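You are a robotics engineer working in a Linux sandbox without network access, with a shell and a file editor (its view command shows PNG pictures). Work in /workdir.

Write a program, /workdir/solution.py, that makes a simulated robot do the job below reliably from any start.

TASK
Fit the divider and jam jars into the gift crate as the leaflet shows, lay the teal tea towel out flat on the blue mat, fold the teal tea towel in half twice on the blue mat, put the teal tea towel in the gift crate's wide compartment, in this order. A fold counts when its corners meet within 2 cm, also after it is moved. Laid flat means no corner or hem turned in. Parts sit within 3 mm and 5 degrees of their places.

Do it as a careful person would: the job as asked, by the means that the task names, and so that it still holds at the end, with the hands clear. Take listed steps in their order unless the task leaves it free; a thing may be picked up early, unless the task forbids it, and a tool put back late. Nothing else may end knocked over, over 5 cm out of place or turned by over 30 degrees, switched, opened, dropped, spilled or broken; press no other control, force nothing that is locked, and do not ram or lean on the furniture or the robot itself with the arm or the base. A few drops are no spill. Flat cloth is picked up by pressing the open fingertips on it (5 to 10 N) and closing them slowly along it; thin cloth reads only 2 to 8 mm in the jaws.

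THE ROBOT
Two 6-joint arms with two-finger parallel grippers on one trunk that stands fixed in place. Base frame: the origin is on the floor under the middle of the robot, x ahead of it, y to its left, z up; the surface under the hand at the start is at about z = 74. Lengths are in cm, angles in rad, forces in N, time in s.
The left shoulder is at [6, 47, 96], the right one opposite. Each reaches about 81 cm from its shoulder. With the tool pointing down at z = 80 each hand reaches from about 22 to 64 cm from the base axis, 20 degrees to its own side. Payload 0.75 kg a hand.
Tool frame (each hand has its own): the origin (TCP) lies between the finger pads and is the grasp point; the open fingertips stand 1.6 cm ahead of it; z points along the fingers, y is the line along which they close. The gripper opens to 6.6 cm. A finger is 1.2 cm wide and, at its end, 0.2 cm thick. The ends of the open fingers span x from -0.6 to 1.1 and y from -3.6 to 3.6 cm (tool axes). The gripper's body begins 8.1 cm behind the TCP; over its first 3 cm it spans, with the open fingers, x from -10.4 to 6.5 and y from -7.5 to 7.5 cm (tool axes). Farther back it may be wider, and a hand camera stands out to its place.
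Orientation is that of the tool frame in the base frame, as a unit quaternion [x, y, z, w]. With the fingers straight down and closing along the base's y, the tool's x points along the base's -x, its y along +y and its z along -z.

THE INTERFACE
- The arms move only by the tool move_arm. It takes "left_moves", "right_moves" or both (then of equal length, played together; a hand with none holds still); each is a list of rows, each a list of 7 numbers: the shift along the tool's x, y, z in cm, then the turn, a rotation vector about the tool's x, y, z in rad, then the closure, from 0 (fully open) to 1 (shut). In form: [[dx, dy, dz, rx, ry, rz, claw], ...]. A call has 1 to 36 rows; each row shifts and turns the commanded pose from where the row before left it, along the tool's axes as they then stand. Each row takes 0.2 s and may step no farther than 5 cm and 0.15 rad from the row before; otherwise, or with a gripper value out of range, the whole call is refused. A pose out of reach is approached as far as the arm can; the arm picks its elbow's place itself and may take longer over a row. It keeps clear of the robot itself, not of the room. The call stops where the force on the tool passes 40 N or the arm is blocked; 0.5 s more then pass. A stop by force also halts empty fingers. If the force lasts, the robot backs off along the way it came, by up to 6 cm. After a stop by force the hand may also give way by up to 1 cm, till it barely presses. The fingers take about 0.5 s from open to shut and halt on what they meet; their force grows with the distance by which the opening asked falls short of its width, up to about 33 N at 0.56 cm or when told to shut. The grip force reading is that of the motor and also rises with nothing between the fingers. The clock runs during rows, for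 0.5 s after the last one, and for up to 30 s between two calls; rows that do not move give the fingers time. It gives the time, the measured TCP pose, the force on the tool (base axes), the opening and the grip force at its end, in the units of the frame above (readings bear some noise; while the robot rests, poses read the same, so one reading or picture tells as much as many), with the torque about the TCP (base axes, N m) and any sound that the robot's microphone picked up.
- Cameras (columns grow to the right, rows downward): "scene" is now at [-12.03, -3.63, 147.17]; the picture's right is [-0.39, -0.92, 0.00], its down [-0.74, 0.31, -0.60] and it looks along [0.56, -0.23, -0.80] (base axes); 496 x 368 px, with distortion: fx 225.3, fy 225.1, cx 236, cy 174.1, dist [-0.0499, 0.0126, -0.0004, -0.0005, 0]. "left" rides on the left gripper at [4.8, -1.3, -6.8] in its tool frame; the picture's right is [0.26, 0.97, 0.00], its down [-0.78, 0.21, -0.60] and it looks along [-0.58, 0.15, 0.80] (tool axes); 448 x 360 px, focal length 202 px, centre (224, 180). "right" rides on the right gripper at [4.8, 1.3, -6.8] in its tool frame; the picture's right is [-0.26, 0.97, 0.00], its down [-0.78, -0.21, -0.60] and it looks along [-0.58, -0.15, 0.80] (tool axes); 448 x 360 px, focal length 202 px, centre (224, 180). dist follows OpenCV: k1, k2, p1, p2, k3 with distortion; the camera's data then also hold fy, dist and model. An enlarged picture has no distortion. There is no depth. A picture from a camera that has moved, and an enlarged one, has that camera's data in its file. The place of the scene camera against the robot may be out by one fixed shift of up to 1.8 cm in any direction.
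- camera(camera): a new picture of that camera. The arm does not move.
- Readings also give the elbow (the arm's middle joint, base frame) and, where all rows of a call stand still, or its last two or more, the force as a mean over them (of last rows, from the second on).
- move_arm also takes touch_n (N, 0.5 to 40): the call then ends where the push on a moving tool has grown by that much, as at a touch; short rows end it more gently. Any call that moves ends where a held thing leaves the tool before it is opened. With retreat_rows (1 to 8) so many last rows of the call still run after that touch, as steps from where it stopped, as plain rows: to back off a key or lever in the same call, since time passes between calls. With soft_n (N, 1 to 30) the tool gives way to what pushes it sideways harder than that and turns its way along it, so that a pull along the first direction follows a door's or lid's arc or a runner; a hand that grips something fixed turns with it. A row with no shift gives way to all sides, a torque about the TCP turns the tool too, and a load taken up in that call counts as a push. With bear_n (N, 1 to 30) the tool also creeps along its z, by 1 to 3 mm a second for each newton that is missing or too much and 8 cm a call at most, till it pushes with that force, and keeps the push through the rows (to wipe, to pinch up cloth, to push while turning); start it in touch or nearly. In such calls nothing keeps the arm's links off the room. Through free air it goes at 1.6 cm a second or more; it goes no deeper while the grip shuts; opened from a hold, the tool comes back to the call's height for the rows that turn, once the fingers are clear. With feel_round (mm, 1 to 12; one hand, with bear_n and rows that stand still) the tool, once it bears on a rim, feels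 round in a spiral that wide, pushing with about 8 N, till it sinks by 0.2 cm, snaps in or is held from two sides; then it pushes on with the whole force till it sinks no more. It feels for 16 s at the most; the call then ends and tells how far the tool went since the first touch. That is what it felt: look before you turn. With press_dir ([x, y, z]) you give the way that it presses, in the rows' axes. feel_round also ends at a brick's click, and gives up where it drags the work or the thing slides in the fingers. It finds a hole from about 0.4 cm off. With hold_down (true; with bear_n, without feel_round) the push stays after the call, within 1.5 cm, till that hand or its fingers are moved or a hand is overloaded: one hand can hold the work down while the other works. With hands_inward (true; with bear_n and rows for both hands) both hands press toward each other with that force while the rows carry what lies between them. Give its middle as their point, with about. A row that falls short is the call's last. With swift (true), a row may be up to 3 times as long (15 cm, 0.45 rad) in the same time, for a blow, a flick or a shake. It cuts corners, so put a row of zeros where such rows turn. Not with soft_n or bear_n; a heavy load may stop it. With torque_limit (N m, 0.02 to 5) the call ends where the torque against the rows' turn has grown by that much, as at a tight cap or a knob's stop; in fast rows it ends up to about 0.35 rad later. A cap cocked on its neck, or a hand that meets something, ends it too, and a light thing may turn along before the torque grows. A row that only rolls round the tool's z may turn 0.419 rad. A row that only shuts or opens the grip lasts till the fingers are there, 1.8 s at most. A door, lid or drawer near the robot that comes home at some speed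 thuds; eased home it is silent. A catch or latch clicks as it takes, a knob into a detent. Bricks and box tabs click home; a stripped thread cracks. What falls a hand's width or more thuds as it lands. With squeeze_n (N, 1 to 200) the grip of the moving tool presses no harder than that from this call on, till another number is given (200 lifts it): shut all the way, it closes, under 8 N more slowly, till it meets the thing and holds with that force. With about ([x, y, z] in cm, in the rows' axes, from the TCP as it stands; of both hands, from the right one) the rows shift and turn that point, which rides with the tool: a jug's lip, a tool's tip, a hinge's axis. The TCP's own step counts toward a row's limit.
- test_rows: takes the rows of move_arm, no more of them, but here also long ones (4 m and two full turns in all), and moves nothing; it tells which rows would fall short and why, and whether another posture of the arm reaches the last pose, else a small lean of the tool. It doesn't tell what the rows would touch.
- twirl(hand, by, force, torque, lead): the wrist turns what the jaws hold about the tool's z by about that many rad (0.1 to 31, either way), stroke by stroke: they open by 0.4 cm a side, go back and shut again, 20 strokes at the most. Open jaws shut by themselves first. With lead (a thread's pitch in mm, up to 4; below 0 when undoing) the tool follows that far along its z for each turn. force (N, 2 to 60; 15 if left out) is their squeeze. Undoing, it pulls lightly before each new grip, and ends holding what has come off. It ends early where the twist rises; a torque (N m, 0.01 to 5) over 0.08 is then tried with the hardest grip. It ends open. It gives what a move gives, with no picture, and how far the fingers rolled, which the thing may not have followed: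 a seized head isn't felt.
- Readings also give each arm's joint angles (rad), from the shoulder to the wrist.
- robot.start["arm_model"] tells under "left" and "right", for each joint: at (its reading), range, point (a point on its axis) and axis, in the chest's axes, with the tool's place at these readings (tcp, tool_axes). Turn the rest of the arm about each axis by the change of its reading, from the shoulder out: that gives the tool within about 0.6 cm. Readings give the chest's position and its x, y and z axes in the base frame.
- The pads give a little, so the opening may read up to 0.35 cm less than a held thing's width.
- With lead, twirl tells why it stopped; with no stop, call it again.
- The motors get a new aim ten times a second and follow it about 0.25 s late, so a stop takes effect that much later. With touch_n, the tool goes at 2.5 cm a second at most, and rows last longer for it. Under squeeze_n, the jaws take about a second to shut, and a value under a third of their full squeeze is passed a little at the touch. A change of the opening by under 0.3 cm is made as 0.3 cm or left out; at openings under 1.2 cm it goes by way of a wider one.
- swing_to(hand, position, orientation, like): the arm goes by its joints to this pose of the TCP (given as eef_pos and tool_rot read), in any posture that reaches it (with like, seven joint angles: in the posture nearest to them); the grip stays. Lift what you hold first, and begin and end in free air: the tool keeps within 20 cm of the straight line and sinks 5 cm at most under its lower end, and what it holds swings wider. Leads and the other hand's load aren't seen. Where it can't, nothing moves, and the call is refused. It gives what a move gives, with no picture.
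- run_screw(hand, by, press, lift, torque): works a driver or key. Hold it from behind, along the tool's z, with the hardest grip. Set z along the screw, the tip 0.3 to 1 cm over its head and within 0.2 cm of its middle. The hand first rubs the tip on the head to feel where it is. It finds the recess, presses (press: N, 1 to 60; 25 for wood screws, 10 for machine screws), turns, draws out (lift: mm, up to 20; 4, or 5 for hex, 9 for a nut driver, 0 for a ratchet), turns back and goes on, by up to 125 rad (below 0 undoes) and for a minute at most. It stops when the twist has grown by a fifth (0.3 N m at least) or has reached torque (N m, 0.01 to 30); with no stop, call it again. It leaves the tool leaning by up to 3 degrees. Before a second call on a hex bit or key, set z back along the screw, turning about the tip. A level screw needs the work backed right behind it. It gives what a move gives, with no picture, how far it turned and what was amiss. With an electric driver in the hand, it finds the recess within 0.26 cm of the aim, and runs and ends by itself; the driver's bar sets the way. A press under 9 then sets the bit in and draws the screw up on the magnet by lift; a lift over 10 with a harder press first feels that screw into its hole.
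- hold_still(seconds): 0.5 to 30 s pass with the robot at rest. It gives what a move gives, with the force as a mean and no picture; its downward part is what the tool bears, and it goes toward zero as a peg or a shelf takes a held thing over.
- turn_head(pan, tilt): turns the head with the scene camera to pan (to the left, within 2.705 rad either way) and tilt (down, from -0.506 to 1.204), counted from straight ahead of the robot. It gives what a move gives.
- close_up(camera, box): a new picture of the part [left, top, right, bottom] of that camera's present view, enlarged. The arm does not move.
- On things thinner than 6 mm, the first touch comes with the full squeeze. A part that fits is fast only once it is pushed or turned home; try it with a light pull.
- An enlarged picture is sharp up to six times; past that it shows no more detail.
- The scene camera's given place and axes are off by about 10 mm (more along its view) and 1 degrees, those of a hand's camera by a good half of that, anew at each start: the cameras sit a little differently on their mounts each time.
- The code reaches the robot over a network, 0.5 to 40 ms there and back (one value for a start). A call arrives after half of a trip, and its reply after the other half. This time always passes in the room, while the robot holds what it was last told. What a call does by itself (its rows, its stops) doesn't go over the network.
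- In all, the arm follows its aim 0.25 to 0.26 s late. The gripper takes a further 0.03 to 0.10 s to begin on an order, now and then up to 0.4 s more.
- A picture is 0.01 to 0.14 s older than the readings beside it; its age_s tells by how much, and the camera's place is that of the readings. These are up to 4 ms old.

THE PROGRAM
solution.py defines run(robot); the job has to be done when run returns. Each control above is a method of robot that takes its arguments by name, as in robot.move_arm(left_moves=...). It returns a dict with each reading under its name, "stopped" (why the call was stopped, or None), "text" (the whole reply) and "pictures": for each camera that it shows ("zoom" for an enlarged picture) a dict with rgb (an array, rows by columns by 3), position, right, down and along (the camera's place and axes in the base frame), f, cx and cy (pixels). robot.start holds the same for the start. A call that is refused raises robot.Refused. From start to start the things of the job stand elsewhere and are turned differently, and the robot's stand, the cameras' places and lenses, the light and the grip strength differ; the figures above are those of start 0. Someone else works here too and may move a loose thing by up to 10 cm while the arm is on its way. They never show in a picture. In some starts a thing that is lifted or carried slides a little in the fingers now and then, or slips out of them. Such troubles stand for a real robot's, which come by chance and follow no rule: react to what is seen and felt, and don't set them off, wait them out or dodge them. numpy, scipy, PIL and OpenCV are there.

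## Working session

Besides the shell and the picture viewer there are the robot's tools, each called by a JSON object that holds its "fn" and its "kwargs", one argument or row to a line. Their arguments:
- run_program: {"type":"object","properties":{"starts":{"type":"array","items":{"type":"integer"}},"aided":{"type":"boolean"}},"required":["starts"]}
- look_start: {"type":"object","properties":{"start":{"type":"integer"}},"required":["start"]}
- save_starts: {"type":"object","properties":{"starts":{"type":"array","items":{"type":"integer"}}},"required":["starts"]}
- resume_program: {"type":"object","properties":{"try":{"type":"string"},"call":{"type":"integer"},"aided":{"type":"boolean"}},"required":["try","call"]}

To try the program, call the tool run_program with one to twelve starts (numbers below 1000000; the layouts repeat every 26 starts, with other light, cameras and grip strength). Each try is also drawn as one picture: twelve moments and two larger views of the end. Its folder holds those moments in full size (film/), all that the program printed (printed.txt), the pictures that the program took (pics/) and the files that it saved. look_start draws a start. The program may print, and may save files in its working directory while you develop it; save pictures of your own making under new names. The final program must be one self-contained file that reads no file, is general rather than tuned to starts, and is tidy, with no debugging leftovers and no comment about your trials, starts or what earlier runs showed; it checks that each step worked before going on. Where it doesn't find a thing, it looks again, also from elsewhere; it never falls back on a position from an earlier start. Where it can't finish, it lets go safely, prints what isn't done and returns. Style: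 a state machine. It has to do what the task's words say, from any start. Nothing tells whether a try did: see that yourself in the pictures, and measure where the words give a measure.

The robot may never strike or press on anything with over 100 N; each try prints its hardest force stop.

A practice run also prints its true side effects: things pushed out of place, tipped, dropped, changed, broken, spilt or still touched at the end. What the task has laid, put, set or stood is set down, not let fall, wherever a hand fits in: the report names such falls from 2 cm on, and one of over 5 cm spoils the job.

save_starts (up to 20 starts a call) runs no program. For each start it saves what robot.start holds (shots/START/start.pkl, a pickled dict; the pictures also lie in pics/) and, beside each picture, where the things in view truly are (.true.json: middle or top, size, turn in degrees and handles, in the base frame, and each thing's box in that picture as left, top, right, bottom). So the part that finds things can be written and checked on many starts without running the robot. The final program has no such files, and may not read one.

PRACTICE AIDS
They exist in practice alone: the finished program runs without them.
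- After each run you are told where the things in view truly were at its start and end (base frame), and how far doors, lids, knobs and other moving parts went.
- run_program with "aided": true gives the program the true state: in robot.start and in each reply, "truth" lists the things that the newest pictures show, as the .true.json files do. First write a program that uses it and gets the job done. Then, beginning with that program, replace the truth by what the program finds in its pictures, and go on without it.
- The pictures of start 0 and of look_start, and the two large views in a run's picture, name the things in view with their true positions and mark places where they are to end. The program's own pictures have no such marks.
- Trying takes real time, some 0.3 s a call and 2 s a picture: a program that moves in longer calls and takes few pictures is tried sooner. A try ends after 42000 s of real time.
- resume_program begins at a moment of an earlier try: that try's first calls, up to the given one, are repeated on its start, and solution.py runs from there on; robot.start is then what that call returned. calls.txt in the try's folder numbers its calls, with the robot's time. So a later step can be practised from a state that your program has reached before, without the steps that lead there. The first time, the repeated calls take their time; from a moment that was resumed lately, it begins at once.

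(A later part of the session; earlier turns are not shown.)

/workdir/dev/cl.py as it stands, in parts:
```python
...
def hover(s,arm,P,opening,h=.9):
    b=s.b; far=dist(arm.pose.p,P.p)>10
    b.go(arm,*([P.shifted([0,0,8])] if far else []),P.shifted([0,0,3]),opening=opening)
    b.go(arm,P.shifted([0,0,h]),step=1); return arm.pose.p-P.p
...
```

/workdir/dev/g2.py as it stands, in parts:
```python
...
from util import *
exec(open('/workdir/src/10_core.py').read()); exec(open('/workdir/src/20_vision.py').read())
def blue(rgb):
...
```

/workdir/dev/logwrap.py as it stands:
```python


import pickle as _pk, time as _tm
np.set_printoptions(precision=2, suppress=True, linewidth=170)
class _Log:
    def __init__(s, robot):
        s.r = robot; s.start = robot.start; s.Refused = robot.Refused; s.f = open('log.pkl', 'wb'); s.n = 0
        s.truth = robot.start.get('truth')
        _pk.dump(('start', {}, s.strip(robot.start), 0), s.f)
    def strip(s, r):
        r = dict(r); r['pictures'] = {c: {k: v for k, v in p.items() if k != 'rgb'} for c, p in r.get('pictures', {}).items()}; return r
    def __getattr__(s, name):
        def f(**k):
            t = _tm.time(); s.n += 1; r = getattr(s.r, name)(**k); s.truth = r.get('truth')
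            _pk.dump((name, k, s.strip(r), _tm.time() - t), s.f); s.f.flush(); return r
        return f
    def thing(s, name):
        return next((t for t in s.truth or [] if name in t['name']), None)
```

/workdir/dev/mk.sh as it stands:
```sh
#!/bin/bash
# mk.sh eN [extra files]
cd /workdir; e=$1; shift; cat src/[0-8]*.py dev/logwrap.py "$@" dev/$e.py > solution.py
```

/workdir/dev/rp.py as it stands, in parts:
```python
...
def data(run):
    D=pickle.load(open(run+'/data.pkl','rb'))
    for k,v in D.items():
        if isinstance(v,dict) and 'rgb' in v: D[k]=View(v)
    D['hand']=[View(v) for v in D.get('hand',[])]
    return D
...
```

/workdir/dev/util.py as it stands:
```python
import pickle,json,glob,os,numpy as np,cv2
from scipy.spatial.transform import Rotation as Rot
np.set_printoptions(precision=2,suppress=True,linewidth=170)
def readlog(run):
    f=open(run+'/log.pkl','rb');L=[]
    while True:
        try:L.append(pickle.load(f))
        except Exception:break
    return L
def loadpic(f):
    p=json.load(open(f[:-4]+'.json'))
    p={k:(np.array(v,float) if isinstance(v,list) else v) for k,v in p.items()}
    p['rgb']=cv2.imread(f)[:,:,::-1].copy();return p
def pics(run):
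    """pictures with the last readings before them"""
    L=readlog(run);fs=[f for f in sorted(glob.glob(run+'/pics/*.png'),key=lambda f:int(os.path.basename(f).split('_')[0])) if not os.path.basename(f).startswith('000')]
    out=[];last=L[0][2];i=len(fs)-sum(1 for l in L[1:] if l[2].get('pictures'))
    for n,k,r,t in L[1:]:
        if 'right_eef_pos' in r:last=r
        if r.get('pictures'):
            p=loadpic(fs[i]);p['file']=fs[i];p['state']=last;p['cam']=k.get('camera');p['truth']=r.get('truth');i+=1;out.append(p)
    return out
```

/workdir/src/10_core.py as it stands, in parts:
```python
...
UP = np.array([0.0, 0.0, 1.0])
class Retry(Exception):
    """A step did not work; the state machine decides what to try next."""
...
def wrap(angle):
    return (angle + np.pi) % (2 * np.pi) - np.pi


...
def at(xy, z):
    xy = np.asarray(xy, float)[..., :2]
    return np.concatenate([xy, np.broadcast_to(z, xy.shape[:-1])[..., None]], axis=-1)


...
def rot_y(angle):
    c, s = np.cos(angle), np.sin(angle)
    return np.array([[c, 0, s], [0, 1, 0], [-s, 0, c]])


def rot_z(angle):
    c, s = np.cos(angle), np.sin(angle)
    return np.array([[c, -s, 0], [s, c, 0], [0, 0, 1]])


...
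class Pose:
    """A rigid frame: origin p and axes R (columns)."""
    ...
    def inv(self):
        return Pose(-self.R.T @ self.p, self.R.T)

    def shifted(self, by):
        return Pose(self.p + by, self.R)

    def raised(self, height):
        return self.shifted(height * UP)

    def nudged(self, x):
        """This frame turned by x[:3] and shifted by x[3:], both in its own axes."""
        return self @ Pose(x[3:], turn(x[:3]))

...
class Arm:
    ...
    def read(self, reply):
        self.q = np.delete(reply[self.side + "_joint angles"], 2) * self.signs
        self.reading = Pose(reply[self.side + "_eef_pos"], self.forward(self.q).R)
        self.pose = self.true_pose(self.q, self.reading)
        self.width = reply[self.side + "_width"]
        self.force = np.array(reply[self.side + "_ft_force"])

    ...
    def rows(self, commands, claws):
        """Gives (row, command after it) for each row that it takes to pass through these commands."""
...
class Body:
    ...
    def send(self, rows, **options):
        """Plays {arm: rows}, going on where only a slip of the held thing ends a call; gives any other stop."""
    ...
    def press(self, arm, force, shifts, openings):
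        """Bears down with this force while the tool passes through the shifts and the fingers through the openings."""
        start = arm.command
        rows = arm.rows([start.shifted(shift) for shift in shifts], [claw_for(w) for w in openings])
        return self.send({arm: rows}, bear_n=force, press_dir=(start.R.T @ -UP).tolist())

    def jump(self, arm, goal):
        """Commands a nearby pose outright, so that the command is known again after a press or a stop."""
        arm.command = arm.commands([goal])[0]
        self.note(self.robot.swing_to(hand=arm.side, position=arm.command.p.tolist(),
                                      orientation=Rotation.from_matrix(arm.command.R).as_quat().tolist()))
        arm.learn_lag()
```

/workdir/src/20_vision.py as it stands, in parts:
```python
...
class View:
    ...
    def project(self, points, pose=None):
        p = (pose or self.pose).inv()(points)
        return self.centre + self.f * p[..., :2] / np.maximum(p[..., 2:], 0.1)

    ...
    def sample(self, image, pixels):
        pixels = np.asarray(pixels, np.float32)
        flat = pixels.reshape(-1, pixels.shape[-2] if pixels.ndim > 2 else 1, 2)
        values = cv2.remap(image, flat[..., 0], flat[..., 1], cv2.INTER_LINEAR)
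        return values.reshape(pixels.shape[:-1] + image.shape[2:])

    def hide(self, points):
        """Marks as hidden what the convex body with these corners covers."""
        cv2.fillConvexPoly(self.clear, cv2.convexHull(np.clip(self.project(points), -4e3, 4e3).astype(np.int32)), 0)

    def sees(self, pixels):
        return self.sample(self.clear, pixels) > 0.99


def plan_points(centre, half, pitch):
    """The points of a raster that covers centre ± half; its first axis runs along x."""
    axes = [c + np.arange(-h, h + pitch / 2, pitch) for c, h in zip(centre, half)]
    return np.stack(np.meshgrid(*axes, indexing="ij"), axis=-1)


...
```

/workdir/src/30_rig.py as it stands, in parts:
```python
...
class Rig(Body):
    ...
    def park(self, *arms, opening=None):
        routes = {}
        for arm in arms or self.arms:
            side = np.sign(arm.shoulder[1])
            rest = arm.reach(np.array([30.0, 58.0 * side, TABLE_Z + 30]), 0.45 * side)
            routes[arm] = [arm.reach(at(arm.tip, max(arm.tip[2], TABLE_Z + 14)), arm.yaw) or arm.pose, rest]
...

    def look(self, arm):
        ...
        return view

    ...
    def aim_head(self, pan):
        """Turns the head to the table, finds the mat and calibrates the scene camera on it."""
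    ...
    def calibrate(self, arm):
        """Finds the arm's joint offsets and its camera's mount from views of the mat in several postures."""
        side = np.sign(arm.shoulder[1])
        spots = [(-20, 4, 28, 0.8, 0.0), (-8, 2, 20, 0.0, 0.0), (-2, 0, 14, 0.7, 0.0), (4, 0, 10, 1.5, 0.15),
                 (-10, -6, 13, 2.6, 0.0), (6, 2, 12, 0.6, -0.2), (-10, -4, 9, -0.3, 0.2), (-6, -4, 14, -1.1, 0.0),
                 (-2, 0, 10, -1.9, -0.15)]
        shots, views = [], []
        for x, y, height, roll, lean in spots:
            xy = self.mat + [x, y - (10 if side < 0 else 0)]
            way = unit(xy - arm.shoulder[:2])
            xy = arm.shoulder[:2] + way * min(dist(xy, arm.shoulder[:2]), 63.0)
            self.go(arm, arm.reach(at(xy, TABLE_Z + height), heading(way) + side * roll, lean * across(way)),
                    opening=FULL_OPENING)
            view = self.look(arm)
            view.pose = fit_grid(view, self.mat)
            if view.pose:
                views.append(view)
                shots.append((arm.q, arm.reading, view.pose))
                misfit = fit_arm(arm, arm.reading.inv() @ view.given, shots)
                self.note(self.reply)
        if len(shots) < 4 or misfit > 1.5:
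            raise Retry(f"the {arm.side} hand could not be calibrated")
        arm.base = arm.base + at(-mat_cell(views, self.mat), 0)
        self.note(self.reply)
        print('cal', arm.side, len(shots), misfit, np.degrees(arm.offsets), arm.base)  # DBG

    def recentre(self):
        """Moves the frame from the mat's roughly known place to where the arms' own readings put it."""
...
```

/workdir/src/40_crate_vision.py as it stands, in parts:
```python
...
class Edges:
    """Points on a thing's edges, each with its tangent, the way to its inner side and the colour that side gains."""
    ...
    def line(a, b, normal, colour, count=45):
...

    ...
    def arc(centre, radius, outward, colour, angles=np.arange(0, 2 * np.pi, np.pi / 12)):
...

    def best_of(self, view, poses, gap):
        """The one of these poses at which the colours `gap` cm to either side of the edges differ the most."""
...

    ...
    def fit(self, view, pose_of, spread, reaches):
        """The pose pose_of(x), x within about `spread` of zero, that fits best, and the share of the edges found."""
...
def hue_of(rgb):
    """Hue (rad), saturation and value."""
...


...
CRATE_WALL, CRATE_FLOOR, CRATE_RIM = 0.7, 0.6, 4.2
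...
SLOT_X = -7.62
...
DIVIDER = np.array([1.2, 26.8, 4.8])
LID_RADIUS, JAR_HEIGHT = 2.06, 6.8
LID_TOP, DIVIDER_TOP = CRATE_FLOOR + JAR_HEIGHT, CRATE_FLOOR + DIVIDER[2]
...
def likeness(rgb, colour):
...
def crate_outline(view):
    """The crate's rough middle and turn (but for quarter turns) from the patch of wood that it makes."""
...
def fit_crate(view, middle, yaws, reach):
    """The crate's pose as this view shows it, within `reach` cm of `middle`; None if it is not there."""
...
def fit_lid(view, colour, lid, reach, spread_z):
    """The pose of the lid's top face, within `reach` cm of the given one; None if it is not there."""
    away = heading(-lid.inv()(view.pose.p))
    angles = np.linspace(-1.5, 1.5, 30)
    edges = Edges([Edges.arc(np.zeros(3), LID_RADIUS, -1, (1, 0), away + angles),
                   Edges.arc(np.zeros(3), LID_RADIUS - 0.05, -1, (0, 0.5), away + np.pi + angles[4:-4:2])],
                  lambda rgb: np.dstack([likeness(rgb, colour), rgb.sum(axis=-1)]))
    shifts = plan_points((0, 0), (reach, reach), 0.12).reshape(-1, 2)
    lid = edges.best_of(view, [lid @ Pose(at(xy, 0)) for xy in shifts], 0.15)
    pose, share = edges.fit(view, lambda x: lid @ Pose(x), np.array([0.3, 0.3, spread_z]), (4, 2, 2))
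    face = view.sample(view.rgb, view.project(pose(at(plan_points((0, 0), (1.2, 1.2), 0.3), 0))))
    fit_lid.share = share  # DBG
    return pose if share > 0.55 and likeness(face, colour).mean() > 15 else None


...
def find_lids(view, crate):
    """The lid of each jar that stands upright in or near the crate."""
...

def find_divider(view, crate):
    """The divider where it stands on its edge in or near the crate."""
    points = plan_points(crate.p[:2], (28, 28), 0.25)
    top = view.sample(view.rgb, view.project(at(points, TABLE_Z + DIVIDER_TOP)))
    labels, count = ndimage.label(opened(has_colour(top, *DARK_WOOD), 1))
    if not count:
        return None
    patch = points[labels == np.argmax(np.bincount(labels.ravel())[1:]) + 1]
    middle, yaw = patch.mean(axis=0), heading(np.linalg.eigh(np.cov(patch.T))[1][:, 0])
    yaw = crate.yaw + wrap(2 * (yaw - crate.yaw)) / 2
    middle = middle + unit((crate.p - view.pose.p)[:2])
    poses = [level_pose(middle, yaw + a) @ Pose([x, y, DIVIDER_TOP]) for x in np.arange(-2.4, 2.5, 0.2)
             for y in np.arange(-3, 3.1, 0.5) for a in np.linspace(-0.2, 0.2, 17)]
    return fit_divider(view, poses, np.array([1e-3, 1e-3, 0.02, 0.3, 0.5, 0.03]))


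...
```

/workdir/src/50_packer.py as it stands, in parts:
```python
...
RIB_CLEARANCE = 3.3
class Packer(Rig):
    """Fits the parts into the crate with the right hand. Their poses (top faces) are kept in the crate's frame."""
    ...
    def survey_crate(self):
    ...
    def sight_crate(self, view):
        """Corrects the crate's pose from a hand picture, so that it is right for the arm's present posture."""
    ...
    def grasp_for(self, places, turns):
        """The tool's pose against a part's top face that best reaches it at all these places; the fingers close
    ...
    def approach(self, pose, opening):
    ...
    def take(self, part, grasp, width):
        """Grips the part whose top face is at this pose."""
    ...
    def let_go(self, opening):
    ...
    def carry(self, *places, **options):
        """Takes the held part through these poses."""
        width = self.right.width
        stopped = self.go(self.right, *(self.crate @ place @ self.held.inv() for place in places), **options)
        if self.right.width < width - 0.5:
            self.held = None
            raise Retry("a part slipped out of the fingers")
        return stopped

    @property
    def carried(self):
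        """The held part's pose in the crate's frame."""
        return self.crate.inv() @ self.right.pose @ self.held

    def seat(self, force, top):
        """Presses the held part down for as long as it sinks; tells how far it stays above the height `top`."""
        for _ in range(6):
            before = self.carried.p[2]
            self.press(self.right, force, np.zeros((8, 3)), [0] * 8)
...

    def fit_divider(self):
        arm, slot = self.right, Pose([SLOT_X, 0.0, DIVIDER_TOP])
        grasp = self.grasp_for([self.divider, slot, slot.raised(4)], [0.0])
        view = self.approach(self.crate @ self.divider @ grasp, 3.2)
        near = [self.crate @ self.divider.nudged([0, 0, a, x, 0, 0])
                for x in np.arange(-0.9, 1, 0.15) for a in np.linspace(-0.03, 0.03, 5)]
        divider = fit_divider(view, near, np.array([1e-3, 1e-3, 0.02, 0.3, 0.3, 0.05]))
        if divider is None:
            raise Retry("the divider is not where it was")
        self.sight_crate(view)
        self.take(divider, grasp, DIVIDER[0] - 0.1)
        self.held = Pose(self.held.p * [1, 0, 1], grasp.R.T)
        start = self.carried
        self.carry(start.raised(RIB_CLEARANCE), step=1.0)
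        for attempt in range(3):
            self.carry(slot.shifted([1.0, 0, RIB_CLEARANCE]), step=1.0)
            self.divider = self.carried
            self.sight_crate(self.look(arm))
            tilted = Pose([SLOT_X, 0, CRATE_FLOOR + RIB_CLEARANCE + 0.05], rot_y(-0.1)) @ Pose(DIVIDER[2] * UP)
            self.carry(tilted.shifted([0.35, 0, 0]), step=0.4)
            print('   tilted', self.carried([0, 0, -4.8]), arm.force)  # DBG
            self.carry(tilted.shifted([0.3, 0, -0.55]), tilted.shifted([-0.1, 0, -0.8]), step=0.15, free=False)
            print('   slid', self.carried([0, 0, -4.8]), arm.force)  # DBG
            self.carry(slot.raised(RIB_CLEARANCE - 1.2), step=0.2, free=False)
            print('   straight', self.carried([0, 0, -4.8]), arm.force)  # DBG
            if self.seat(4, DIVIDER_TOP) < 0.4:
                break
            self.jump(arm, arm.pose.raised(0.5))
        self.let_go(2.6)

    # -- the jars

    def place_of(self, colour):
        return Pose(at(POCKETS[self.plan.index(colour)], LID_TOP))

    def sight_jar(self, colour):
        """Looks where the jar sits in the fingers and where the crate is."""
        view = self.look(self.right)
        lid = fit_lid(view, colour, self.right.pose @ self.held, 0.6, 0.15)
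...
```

```bash
cd /workdir; python3 - <<'E'
s=open('src/40_crate_vision.py').read()
a=s.index("    angles = np.linspace(-1.5, 1.5, 30)"); b=s.index("    shifts = plan_points((0, 0), (reach, reach), 0.12)")
s=s[:a]+'''    edges = Edges([Edges.arc(np.zeros(3), LID_RADIUS, -1, (1,), away + np.linspace(-1.6, 1.6, 40))],
                  lambda rgb: likeness(rgb, colour)[..., None])
'''+s[b:]
s=s.replace("return pose if share > 0.55 and likeness","return pose if share > 0.65 and likeness")
open('src/40_crate_vision.py','w').write(s)
s=open('src/20_vision.py').read()
s=s.replace('''        cv2.fillConvexPoly(self.clear, cv2.convexHull(np.clip(self.project(points), -4e3, 4e3).astype(np.int32)), 0)
''','''        depth = self.pose.inv()(points)[:, 2] - 0.5
        cuts = [a + (b - a) * da / (da - db) for a, da in zip(points, depth) for b, db in zip(points, depth) if da > 0 > db]
        if depth.max() > 0:
            corners = self.project(np.array([*points[depth > 0], *cuts]))
            cv2.fillConvexPoly(self.clear, cv2.convexHull(corners.astype(np.int32)), 0)
''')
open('src/20_vision.py','w').write(s)
s=open('src/50_packer.py').read()
a=s.index("    def fit_divider(self):"); b=s.index("    # -- the jars")
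s=s[:a]+'''    def fit_divider(self):
        arm, slot = self.right, Pose([SLOT_X, 0.0, DIVIDER_TOP])
        grasp = self.grasp_for([self.divider, slot, slot.raised(4)], [0.0])
        view = self.approach(self.crate @ self.divider @ grasp, 3.2)
        if not self.sight_crate(view) or not shows_divider(view, self.crate @ self.divider):
            raise Retry("the divider is not where it was")
        self.take(self.crate @ self.divider, grasp, DIVIDER[0] - 0.1)
        self.held = Pose(self.held.p * [1, 0, 1], grasp.R.T)
        self.carry(Pose(at(self.carried.p, DIVIDER_TOP + RIB_CLEARANCE), self.carried.R), step=1.0)
        for attempt in range(3):
            self.hover(slot.shifted([2.0, 0, RIB_CLEARANCE]))
            self.divider = self.carried
            self.sight_crate(self.look(arm))
            self.hover(slot.shifted([0.35, 0, RIB_CLEARANCE]))
            tilted = Pose([SLOT_X, 0, CRATE_FLOOR + RIB_CLEARANCE + 0.05], rot_y(-0.1)) @ Pose(DIVIDER[2] * UP)
            self.carry(tilted.shifted([0.35, 0, 0]), step=0.4)
            print('   tilted', self.carried([0, 0, -4.8]), arm.force)  # DBG
            self.carry(tilted.shifted([0.3, 0, -0.55]), tilted.shifted([-0.1, 0, -0.8]), step=0.15, free=False)
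            print('   slid', self.carried([0, 0, -4.8]), arm.force)  # DBG
            self.carry(slot.raised(RIB_CLEARANCE - 1.2), step=0.2, free=False)
            print('   straight', self.carried([0, 0, -4.8]), arm.force)  # DBG
            if self.seat(4, DIVIDER_TOP) < 0.4:
                break
            self.jump(arm, arm.pose.raised(0.5))
        self.let_go(2.6)

'''+s[b:]
s=s.replace('''    @property
    def carried(self):''','''    def hover(self, place):
        """Takes the held part to this pose, and corrects its height."""
        for _ in range(4):
            self.carry(place, step=0.5)
            print('     hover', self.carried.p - place.p, self.right.force)  # DBG
            if abs(self.carried.p[2] - place.p[2]) < 0.13:
                break

    @property
    def carried(self):''')
open('src/50_packer.py','w').write(s)
s=open('src/40_crate_vision.py').read()
a=s.index("def fit_divider("); b=s.index("def find_divider")
s=s[:a]+s[b:]
s=s.replace('''    return fit_divider(view, poses, np.array([1e-3, 1e-3, 0.02, 0.3, 0.5, 0.03]))
''','''    eye, parts = poses[len(poses) // 2].inv()(view.pose.p), []
    for side in (-1, 1):
        x, y = side * DIVIDER[:2] / 2
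        face_shows = side * (eye[0] - x) > 0
        parts += [Edges.line([x, -0.98 * y, 0], [x, 0.98 * y, 0], [-side, 0, 0], (0.6, 0.6, 0.6) if face_shows else (1, -2, 1)),
                  Edges.line([-0.3, y, 0], [0.3, y, 0], [0, -side, 0], (1, -2, 1), 4)]
    edges = Edges(parts)
    pose, share = edges.fit(view, edges.best_of(view, poses, 0.2).nudged, np.array([1e-3, 1e-3, 0.02, 0.3, 0.5, 0.03]),
                            (4, 3, 2, 2))
    find_divider.share = share  # DBG
    return pose if share > 0.4 and shows_divider(view, pose) else None
''')
s=s.replace('''def find_divider''','''def shows_divider(view, pose):
    pixels = view.project(pose(np.linspace([0, -12.5, 0], [0, 12.5, 0], 50)))
    face = view.sample(cv2.GaussianBlur(view.rgb, (0, 0), 1.0), pixels[:, None])
    hue, saturation, _ = hue_of(face)
    seen = view.sees(pixels)
    shows_divider.dbg = np.degrees(wrap(hue[seen, 0])), saturation[seen, 0]  # DBG
    return np.sum(seen & (np.abs(wrap(hue[:, 0] - 0.1)) < 0.35) & (saturation[:, 0] > 0.12)) > max(0.7 * seen.sum(), 10)


def find_divider''')
open('src/40_crate_vision.py','w').write(s)
E
cat > tmp/v.py <<'E'
exec(open('/workdir/dev/rp.py').read())
Ds=[data(r) for r in sorted(glob.glob('runs/076_start*'))+['runs/078_start209','runs/078_start4003']]
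for D in Ds:
    o=crate_outline(D['all']); C=fit_crate(D['crate'],o[0],o[1]+np.add.outer(np.arange(4)*np.pi/2,np.linspace(-.06,.06,5)).ravel(),1.6)
    d=find_divider(D['crate'],C); h,s=shows_divider.dbg; print(d and (C.inv()@d).p,'%.2f'%find_divider.share,np.percentile(h,[5,95]),s.min(),len(find_lids(D['crate'],C)),end=' off:'); print(shows_divider(D['crate'],d.nudged([0,0,0,2.2,0,0])),np.percentile(shows_divider.dbg[0],[5,50,95]))
    if D['hand'] and 'tags' in D:
        t=D['tags'][0]; P=Pose(t[1],t[2])@Pose([-2.5,0,5.4]); print('  hand',shows_divider(D['hand'][0],P),np.percentile(shows_divider.dbg[0],[5,95]),shows_divider(D['hand'][0],P.nudged([0,0,0,1.2,0,0])),np.percentile(shows_divider.dbg[0],[5,95]))
E
python3 tmp/v.py; bash dev/mk.sh e48
```

```text
[-2.46 -0.08  5.43] 1.00 [15.84 18.56] 0.52905416 5 off:False [-88.95  19.45  63.37]
[-2.53  0.04  5.41] 0.92 [13.01 17.93] 0.44072092 5 off:False [-9.56 32.87 40.08]
[-2.46 -0.01  5.42] 1.00 [15.25 16.7 ] 0.52967584 5 off:False [-87.94  18.9   54.66]
[-2.44  0.02  5.44] 0.99 [15.04 17.6 ] 0.5049159 5 off:False [-85.84  18.06  52.02]
[-2.56  0.07  5.46] 0.94 [13.87 16.87] 0.46928307 5 off:False [ 0.11 28.18 32.79]
[-2.48  0.06  5.41] 0.99 [16.31 17.98] 0.585348 5 off:False [-71.05  19.82  57.  ]
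[-2.56 -0.13  5.46] 0.84 [11.5  15.75] 0.41128516 5 off:False [-24.93  29.15  32.96]
[-2.53 -0.08  5.44] 0.93 [15.09 18.03] 0.4354177 5 off:False [-31.62  33.42  38.3 ]
[-2.49  0.18  5.49] 0.93 [15.56 18.33] 0.4581748 5 off:False [30.54 32.28 34.12]
[-2.55 -0.1   5.46] 0.92 [14.26 17.69] 0.53256714 5 off:False [-4.42 32.12 34.94]
[-2.44 -0.12  5.45] 0.99 [16.22 18.05] 0.5696496 5 off:False [-85.45  20.53  57.93]
[-2.52  0.08  5.41] 0.96 [15.22 18.1 ] 0.45760077 5 off:False [-3.15 31.06 38.  ]
[-2.52  0.09  5.42] 0.94 [12.87 18.01] 0.28844008 5 off:False [-6.89 31.24 39.27]
  hand True [16.61 20.49] False [31.49 36.9 ]
[-2.55 -0.4   5.42] 0.87 [15.28 18.42] 0.5675048 5 off:False [23.52 34.36 46.31]
  hand True [15.07 17.61] False [28.63 33.85]
```

{"fn": "run_program", "kwargs": {
  "starts": [0,4003],
  "aided": true
}}

```text
start 0: the program ran to its end; ended at 82 s after 52 calls; force stops 0; side effects: none; picture: runs/083_start0/film.png
truly, at the start (base frame, cm): crate divider middle [51.5, -46.5, 77.0], turned 170.0 degrees; strawberry jam jar middle [39.1, -49.0, 78.0], turned 170.0 degrees; quince jam jar middle [44.8, -54.3, 78.0], turned 170.0 degrees; gooseberry jam jar middle [40.6, -40.1, 78.0], turned 170.0 degrees; rhubarb jam jar middle [47.7, -37.0, 78.0], turned 170.0 degrees; blackberry jam jar middle [46.2, -45.6, 78.0], turned 170.0 degrees; teal tea towel middle [45.3, 19.8, 75.5], its own corners [[56.1, 5.2, 74.1], [66.2, 19.0, 74.1], [25.9, 18.1, 74.1], [34.6, 8.8, 74.1]], 37% lying open; blue mat top [45.0, -7.0, 74.0], turned -90.0 degrees; gift crate's wide compartment top [45.5, -45.5, 74.6], turned 170.0 degrees; gift crate middle [49.0, -46.1, 76.1], turned 170.0 degrees
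truly, at the end (base frame, cm): crate divider middle [51.5, -46.5, 77.0], turned 170.0 degrees; strawberry jam jar middle [39.1, -49.0, 78.0], turned 170.0 degrees; quince jam jar middle [44.8, -54.3, 78.0], turned 170.0 degrees; gooseberry jam jar middle [40.6, -40.1, 78.0], turned 170.0 degrees; rhubarb jam jar middle [47.7, -37.0, 78.0], turned 170.0 degrees; blackberry jam jar middle [46.2, -45.6, 78.0], turned 170.0 degrees; teal tea towel middle [45.3, 19.8, 75.5], its own corners [[56.1, 5.2, 74.1], [66.2, 19.0, 74.1], [25.9, 18.1, 74.1], [34.6, 8.8, 74.1]], 37% lying open; blue mat top [45.0, -7.0, 74.0], turned -90.0 degrees; gift crate's wide compartment top [45.5, -45.5, 74.6], turned 170.0 degrees; gift crate middle [49.0, -46.1, 76.1], turned 170.0 degrees
cell [0. 0.] [112.97  92.72  84.44]
cell [0. 0.] [386.16 320.71 295.8 ]
cal left 9 0.2749859717545178 [-0.54  0.02 -0.05  1.55  0.04  1.26] [ 0.53 -0.51 -0.01]
cell [-2.  0.] [377.12 329.3  291.63]
cal right 9 0.27490266351144044 [-0.01  0.06 -0.18 -0.16  1.34  1.96] [ 0.87 -0.44 -0.07]
['red', 'yellow', 'green', 'pink', 'purple'] ['red', 'yellow', 'green', 'purple', 'pink'] 47
   crate 0.99 [ 0.02 -0.02 -0.05]
RETRY the divider is not where it was
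END {'red': array([20.5 , 15.03]), 'yellow': array([13.96, 14.06]), 'green': array([20.5, -4.5]), 'purple': array([ 14.02, -10.67]), 'pink': array([ 13.88, -14.09])} 52 82.2
crate [-2.53 -0.04  3.  ] 0 0; straw [9.25 4.58 4.  ] 0 0; quinc [2.71 8.8  4.  ] 0 0; goose [ 9.31 -4.45  4.  ] 0 0; rhuba [ 2.86 -8.74  4.  ] 0 0; black [ 2.84 -0.01  4.  ] 0 0;

start 4003: the program ran to its end; ended at 79 s after 52 calls; force stops 0; side effects: none; picture: runs/083_start4003/film.png
truly, at the start (base frame, cm): crate divider middle [42.4, -44.3, 77.0], turned -66.0 degrees; strawberry jam jar middle [51.3, -53.2, 78.0], turned -66.0 degrees; quince jam jar middle [52.6, -45.5, 78.0], turned -66.0 degrees; gooseberry jam jar middle [43.1, -56.9, 78.0], turned -66.0 degrees; rhubarb jam jar middle [36.5, -52.8, 78.0], turned -66.0 degrees; blackberry jam jar middle [44.6, -49.2, 78.0], turned -66.0 degrees; teal tea towel middle [43.6, 19.4, 75.5], its own corners [[57.0, 7.0, 74.1], [64.3, 22.5, 74.1], [24.9, 14.0, 74.1], [35.2, 6.5, 74.1]], 37% lying open; blue mat top [45.0, -7.0, 74.0], turned -90.0 degrees; gift crate's wide compartment top [44.9, -49.8, 74.6], turned -66.0 degrees; gift crate middle [43.4, -46.6, 76.1], turned -66.0 degrees
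truly, at the end (base frame, cm): crate divider middle [42.4, -44.3, 77.0], turned -66.0 degrees; strawberry jam jar middle [51.3, -53.2, 78.0], turned -66.0 degrees; quince jam jar middle [52.6, -45.5, 78.0], turned -66.0 degrees; gooseberry jam jar middle [43.1, -56.9, 78.0], turned -66.0 degrees; rhubarb jam jar middle [36.5, -52.8, 78.0], turned -66.0 degrees; blackberry jam jar middle [44.6, -49.2, 78.0], turned -66.0 degrees; teal tea towel middle [43.6, 19.4, 75.5], its own corners [[57.0, 7.0, 74.1], [64.3, 22.5, 74.1], [24.9, 14.0, 74.1], [35.2, 6.5, 74.1]], 37% lying open; blue mat top [45.0, -7.0, 74.0], turned -90.0 degrees; gift crate's wide compartment top [44.9, -49.8, 74.6], turned -66.0 degrees; gift crate middle [43.4, -46.6, 76.1], turned -66.0 degrees
cell [0. 2.] [124.75  88.87  85.01]
cell [-2.  0.] [406.33 293.99 291.04]
cal left 9 0.3446165805294598 [-0.24  0.1  -0.    0.53  3.79  1.34] [ 2.32 -0.88 -0.01]
cell [0. 2.] [429.49 327.   306.57]
cal right 9 0.31845149235378656 [-0.18  0.11 -0.1   0.5  -0.98 -2.29] [ 0.64 -1.07 -0.01]
['red', 'yellow', 'green', 'pink', 'purple'] ['red', 'yellow', 'green', 'purple', 'pink'] 47
   crate 1.00 [ 0.03 -0.1  -0.12]
RETRY the divider is not where it was
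END {'red': array([20.33, 15.02]), 'yellow': array([14.03, 14.16]), 'green': array([20.4 , -4.52]), 'purple': array([ 13.8 , -10.63]), 'pink': array([ 13.9 , -14.08])} 52 78.6
crate [-2.51  0.02  3.  ] 0 0; straw [9.24 4.53 4.  ] 0 0; quinc [2.74 8.85 4.  ] 0 0; goose [ 9.29 -4.46  4.  ] 0 0; rhuba [ 2.86 -8.83  4.  ] 0 0; black [2.86 0.04 4.  ] 0 0;
```

```bash
cd /workdir; sed -i 's/if not self.sight_crate(view) or not shows_divider(view, self.crate @ self.divider):/if not shows_divider(view, self.crate @ self.divider) or not self.sight_crate(view):/' src/50_packer.py; sed -i 's/(np.abs(wrap(hue\[:, 0\] - 0.1)) < 0.35)/(np.abs(wrap(hue[:, 0] - 0.2)) < 0.25)/' src/40_crate_vision.py; sed -i "/print('cell'/d" src/20_vision.py; sed -i "s/print('cal', arm.side, len(shots), misfit, np.degrees(arm.offsets), arm.base)/print('cal', len(shots), round(misfit, 2), end=' ')/" src/30_rig.py; bash dev/mk.sh e48
```

```text
(no output)
```

{"fn": "run_program", "kwargs": {
  "starts": [0,4003],
  "aided": true
}}

```text
start 0: the program crashed; ended at 268 s after 198 calls; force stops 0; side effects: none; picture: runs/084_start0/film.png
truly, at the start (base frame, cm): crate divider middle [51.5, -46.5, 77.0], turned 170.0 degrees; strawberry jam jar middle [39.1, -49.0, 78.0], turned 170.0 degrees; quince jam jar middle [44.8, -54.3, 78.0], turned 170.0 degrees; gooseberry jam jar middle [40.6, -40.1, 78.0], turned 170.0 degrees; rhubarb jam jar middle [47.7, -37.0, 78.0], turned 170.0 degrees; blackberry jam jar middle [46.2, -45.6, 78.0], turned 170.0 degrees; teal tea towel middle [45.3, 19.8, 75.5], its own corners [[56.1, 5.2, 74.1], [66.2, 19.0, 74.1], [25.9, 18.1, 74.1], [34.6, 8.8, 74.1]], 37% lying open; blue mat top [45.0, -7.0, 74.0], turned -90.0 degrees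; gift crate's wide compartment top [45.5, -45.5, 74.6], turned 170.0 degrees; gift crate middle [49.0, -46.1, 76.1], turned 170.0 degrees
truly, at the end (base frame, cm): crate divider middle [56.7, -47.5, 77.0], turned 170.0 degrees; strawberry jam jar middle [61.9, -37.7, 78.0], turned 171.0 degrees; quince jam jar middle [60.9, -42.9, 78.0], turned 170.0 degrees; gooseberry jam jar middle [60.2, -48.1, 78.0], turned 170.0 degrees; rhubarb jam jar middle [59.4, -53.4, 78.0], turned 170.0 degrees; blackberry jam jar middle [58.4, -58.6, 78.0], turned 171.0 degrees; teal tea towel middle [45.3, 19.8, 75.5], its own corners [[56.1, 5.2, 74.1], [66.2, 19.0, 74.1], [25.9, 18.1, 74.1], [34.6, 8.8, 74.1]], 37% lying open; blue mat top [45.0, -7.0, 74.0], turned -90.0 degrees; gift crate's wide compartment top [45.7, -45.5, 74.6], turned 170.0 degrees; gift crate middle [49.2, -46.1, 76.1], turned 170.0 degrees
pink
   take 4.28 [-0.02 -0.09 -0.11] None
   held [ 0.02  0.01 -0.24] 1.00   crate 0.99 [0.03 0.01 0.08]
   held [-0.11  0.02 -0.17] 1.00   crate 0.86 [-0.07 -0.03  0.02]
   over [-0.05  0.02  2.31]
     seat [-11.13   5.28   8.02] [ 6.1 -0.2  3.2]
     seat [-11.26   5.3    7.33] [5.7 0.3 8.1]
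purple
   take 4.28 [ 0.2  -0.03  0.04] None
   held [-0.08 -0.04 -0.06] 0.97   crate 0.73 [0.03 0.02 0.02]
   held [-0.01 -0.03 -0.11] 1.00   crate 0.76 [-0.05 -0.17  0.05]
   over [ 0.01 -0.    2.19]
     seat [-11.2   10.5    9.14] [1.9 0.8 6. ]
     seat [-11.2   10.49   9.14] [3.2 0.2 5.4]
   held [ 0.06 -0.01 -0.16] 1.00   crate 0.73 [-0.    0.07  0.01]
   over [0.09 0.14 2.18]
     seat [-11.26  10.72   9.15] [ 1.9 -0.8  6.3]
     seat [-11.26  10.71   9.15] [ 1.8 -0.2  6.3]
   held [ 0.07 -0.01 -0.17] 1.00   crate 0.72 [-0.    0.01 -0.02]
   over [0.3  0.07 2.22]
     seat [-11.15  10.68   9.18] [13.6 -3.1  9.4]
     seat [-11.15  10.68   9.18] [ 9.2 -1.8  5.4]
   held [ 0.11 -0.01 -0.19] 1.00   crate 0.77 [ 0.04  0.12 -0.04]
   over [-0.06 -0.04  2.12]
     seat [-11.22  10.51   7.76] [ 5.2 -0.6  3.3]
     seat [-11.29  10.53   7.38] [ 8.3 -3.1  7.9]
green
   take 4.28 [ 0.03 -0.05 -0.08] None
   held [-0.14  0.01 -0.08] 1.00   crate 0.44 None
   held [-0.09  0.01 -0.12] 1.00   crate 0.76 [-0.01 -0.01  0.03]
   over [ 0.07 -0.    2.12]
     seat [-11.11  -0.01   7.56] [ 6.4 -0.8  3.9]
     seat [-11.2   -0.03   7.28] [-3.2  0.8  6.8]
red
   take 4.28 [-0.04 -0.04 -0.07] None
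   held [-0.17 -0.01 -0.06] 1.00   crate 0.96 [-0.03  0.03  0.01]
   held [-0.13 -0.   -0.09] 1.00   crate 0.57 None
   over [-0.11  0.2   2.43]
     seat [-11.27 -10.5    9.16] [9.9 2.4 7.1]
     seat [-11.27 -10.5    9.16] [7.7 1.9 7. ]
   held [-0.06  0.01 -0.13] 1.00   crate 0.48 None
   over [ 0.01 -0.06  2.28]
     seat [-11.08 -10.78   7.75] [6.2 0.9 3.4]
     seat [-11.1  -10.71   7.29] [9.5 0.8 6.5]
Traceback (most recent call last):
  File "solution.py", line 1019, in run
    g.survey_crate(); print('END',{c:(l.p-g.place_of(c).p)[:2] for c,l in g.lids.items()},r.n,g.reply['time_s']); report(g,r)
    ~~~~~~~~~~~~~~^^
  File "solution.py", line 832, in survey_crate
    raise Retry("the crate could not be made out")
<run_path>.Retry: the crate could not be made out

start 4003: the program crashed; ended at 133 s after 92 calls; force stops 0; side effects: jc gooseberry is still touched; picture: runs/084_start4003/film.png
truly, at the start (base frame, cm): crate divider middle [42.4, -44.3, 77.0], turned -66.0 degrees; strawberry jam jar middle [51.3, -53.2, 78.0], turned -66.0 degrees; quince jam jar middle [52.6, -45.5, 78.0], turned -66.0 degrees; gooseberry jam jar middle [43.1, -56.9, 78.0], turned -66.0 degrees; rhubarb jam jar middle [36.5, -52.8, 78.0], turned -66.0 degrees; blackberry jam jar middle [44.6, -49.2, 78.0], turned -66.0 degrees; teal tea towel middle [43.6, 19.4, 75.5], its own corners [[57.0, 7.0, 74.1], [64.3, 22.5, 74.1], [24.9, 14.0, 74.1], [35.2, 6.5, 74.1]], 37% lying open; blue mat top [45.0, -7.0, 74.0], turned -90.0 degrees; gift crate's wide compartment top [44.9, -49.8, 74.6], turned -66.0 degrees; gift crate middle [43.4, -46.6, 76.1], turned -66.0 degrees
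truly, at the end (base frame, cm): crate divider middle [39.3, -37.2, 78.0], turned 114.0 degrees; strawberry jam jar middle [51.4, -53.2, 78.0], turned -66.0 degrees; quince jam jar middle [52.6, -45.5, 78.0], turned -66.0 degrees; gooseberry jam jar middle [47.8, -56.7, 86.0], turned -66.0 degrees; rhubarb jam jar middle [36.6, -52.7, 78.0], turned -66.0 degrees; blackberry jam jar middle [44.6, -49.1, 78.0], turned -66.0 degrees; teal tea towel middle [43.6, 19.4, 75.5], its own corners [[57.0, 7.0, 74.1], [64.3, 22.5, 74.1], [24.9, 14.0, 74.1], [35.2, 6.5, 74.1]], 37% lying open; blue mat top [45.0, -7.0, 74.0], turned -90.0 degrees; gift crate's wide compartment top [44.9, -49.8, 74.6], turned -66.0 degrees; gift crate middle [43.5, -46.6, 76.1], turned -66.0 degrees; jam gift leaflet middle [77.3, -23.0, 87.3], turned -90.0 degrees
cal 9 0.37 cal 9 0.31 ['red', 'yellow', 'green', 'pink', 'purple'] ['red', 'yellow', 'green', 'purple', 'pink'] 47
   crate 1.00 [ 0.03 -0.1  -0.07]
   take 1.11 [ 0.02  0.02 -0.19] None
     hover [ 0.04 -0.01 -0.01] [12.1  1.3 -6.2]
   crate 0.95 [-0.    0.03 -0.01]
     hover [ 0.08  0.05 -0.05] [13.4  1.7 -4.7]
   tilted [-7.26 -0.04  3.95] [12.9  2.4 -4.8]
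   slid [-7.35  0.06  3.72] [-2.2 -3.7 15.8]
   straight [-7.4   0.15  3.72] [-19.1  -3.8  21.5]
     seat [-7.47  0.1   8.54] [-13.   -5.   11.3]
     hover [-0.27 -0.04 -0.06] [-6.1 -0.6  2.7]
   crate 0.94 [0.06 0.01 0.04]
     hover [ 0.02 -0.16 -0.15] [13.6  1.1 -4. ]
     hover [-0.05  0.02  0.  ] [-2.6 -0.7 -9.2]
   tilted [-7.27 -0.13  3.92] [12.3  2.  -3.8]
   slid [-7.36 -0.02  3.67] [ 0.4 -1.8 12.3]
   straight [-7.38  0.19  3.65] [-18.6  -4.4  21.9]
     seat [-7.43  0.1   8.46] [-12.7  -2.8   9.9]
     hover [-0.24 -0.04  0.17] [-11.9  -1.8  -0.2]
     hover [0.03 0.02 0.  ] [-12.8  -1.7   0.1]
   crate 0.93 [ 0.01  0.02 -0.02]
     hover [ 0.06 -0.07 -0.07] [13.6  1.7 -5. ]
   tilted [-7.19  0.03  3.92] [12.9  2.4 -5. ]
   slid [-7.3   0.03  3.64] [ 1.5 -2.9 18.3]
   straight [-7.32  0.2   3.67] [-18.9  -5.1  21.3]
     seat [-7.37  0.15  8.47] [-15.2  -5.1   9.6]
DIV None
green
   take 4.29 [-0.03  0.   -0.15] None
   held [-0.08  0.03 -0.16] 1.00Traceback (most recent call last):
  File "<frozen runpy>", line 203, in _run_module_as_main
  File "<frozen runpy>", line 88, in _run_code
  File "solution.py", line 1017, in run
    print(c); g.fit_jar(c)
              ~~~~~~~~~^^^
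  File "solution.py", line 972, in fit_jar
    self.sight_jar(colour)
    ~~~~~~~~~~~~~~^^^^^^^^
  File "solution.py", line 962, in sight_jar
    return self.sight_crate(view)
           ~~~~~~~~~~~~~~~~^^^^^^
  File "solution.py", line 841, in sight_crate
    view.hide((self.crate @ self.divider)(DIVIDER_BODY))
               ~~~~~~~~~~~^~~~~~~~~~~~~~
  File "solution.py", line 80, in __matmul__
    return Pose(self.p + self.R @ other.p, self.R @ other.R)
                                  ^^^^^^^
AttributeError: 'NoneType' object has no attribute 'p'
```

```bash
cd /workdir; cat > dev/e49.py <<'E'
def run(robot):
    r=_Log(robot); g=Packer(r); g.park(opening=6.6); g.aim_head(-0.05)
    for a in g.arms: g.calibrate(a); g.park(a)
    g.recentre(); g.survey_crate(); self=g
    arm, slot = self.right, Pose([SLOT_X, 0.0, DIVIDER_TOP])
    grasp = self.grasp_for([self.divider, slot, slot.raised(4)], [0.0])
    self.sight_crate(self.approach(self.crate @ self.divider @ grasp, 3.2))
    self.take(self.crate @ self.divider, grasp, DIVIDER[0] - 0.1)
    self.held = Pose(self.held.p * [1, 0, 1], grasp.R.T)
    self.carry(Pose(at(self.carried.p, DIVIDER_TOP + RIB_CLEARANCE), self.carried.R), step=1.0)
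    import builtins; pr=builtins.print; builtins.print=lambda *a,**k:None
    foot=lambda:self.carried([0,0,-4.8])-[SLOT_X,0,.6]
    for mode in('slide','feel'):
      for bias,yaw in((0,0),(.17,0),(-.17,0),(0,.012),(0,-.012)):
        P=lambda x,tilt:Pose([SLOT_X+x+bias,0,CRATE_FLOOR+RIB_CLEARANCE],rot_z(yaw)@rot_y(-tilt))@Pose(DIVIDER[2]*UP)
        self.hover(slot.shifted([2.0, 0, RIB_CLEARANCE])); self.divider=self.carried; c0=self.crate; self.sight_crate(self.look(arm)); moved=self.crate.p-c0.p
        if mode=='slide':
            self.hover(P(.3,.12)); f0=foot()
            path=[P(.3,.12)]*5+[P(x,.12) for x in np.linspace(.2,-.45,7)]+[P(-.45+.45*t,.12*(1-t)) for t in np.linspace(0,1,6)]+[P(0,0)]*4
            st=self.carry(*path,free=False,bear_n=3,press_dir=(arm.command.R.T@-UP).tolist())
        else:
            self.hover(P(0,0)); f0=foot(); self.press(arm,3,np.zeros((10,3)),[0]*10); st=None
            if foot()[2]>2.6: st=g.send({arm:arm.rows([arm.command]*4,[1]*4)},bear_n=4,press_dir=(arm.command.R.T@-UP).tolist(),feel_round=3) or 'felt'
        f1=foot(); F=arm.force; left=self.seat(4,DIVIDER_TOP)
        pr(mode,bias,yaw,'moved',moved[:2],f0,f1,F,'left %.2f'%left,foot()[:2],(st or '')[:50])
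        self.jump(arm,arm.pose.raised(.5)); self.hover(Pose(at(self.carried.p,DIVIDER_TOP+RIB_CLEARANCE)))
    self.carry(slot.shifted([3,0,RIB_CLEARANCE]),slot.shifted([3,0,.3]),step=.5); self.seat(3,DIVIDER_TOP); self.let_go(2.6)
E
bash dev/mk.sh e49
```

```text
(no output)
```

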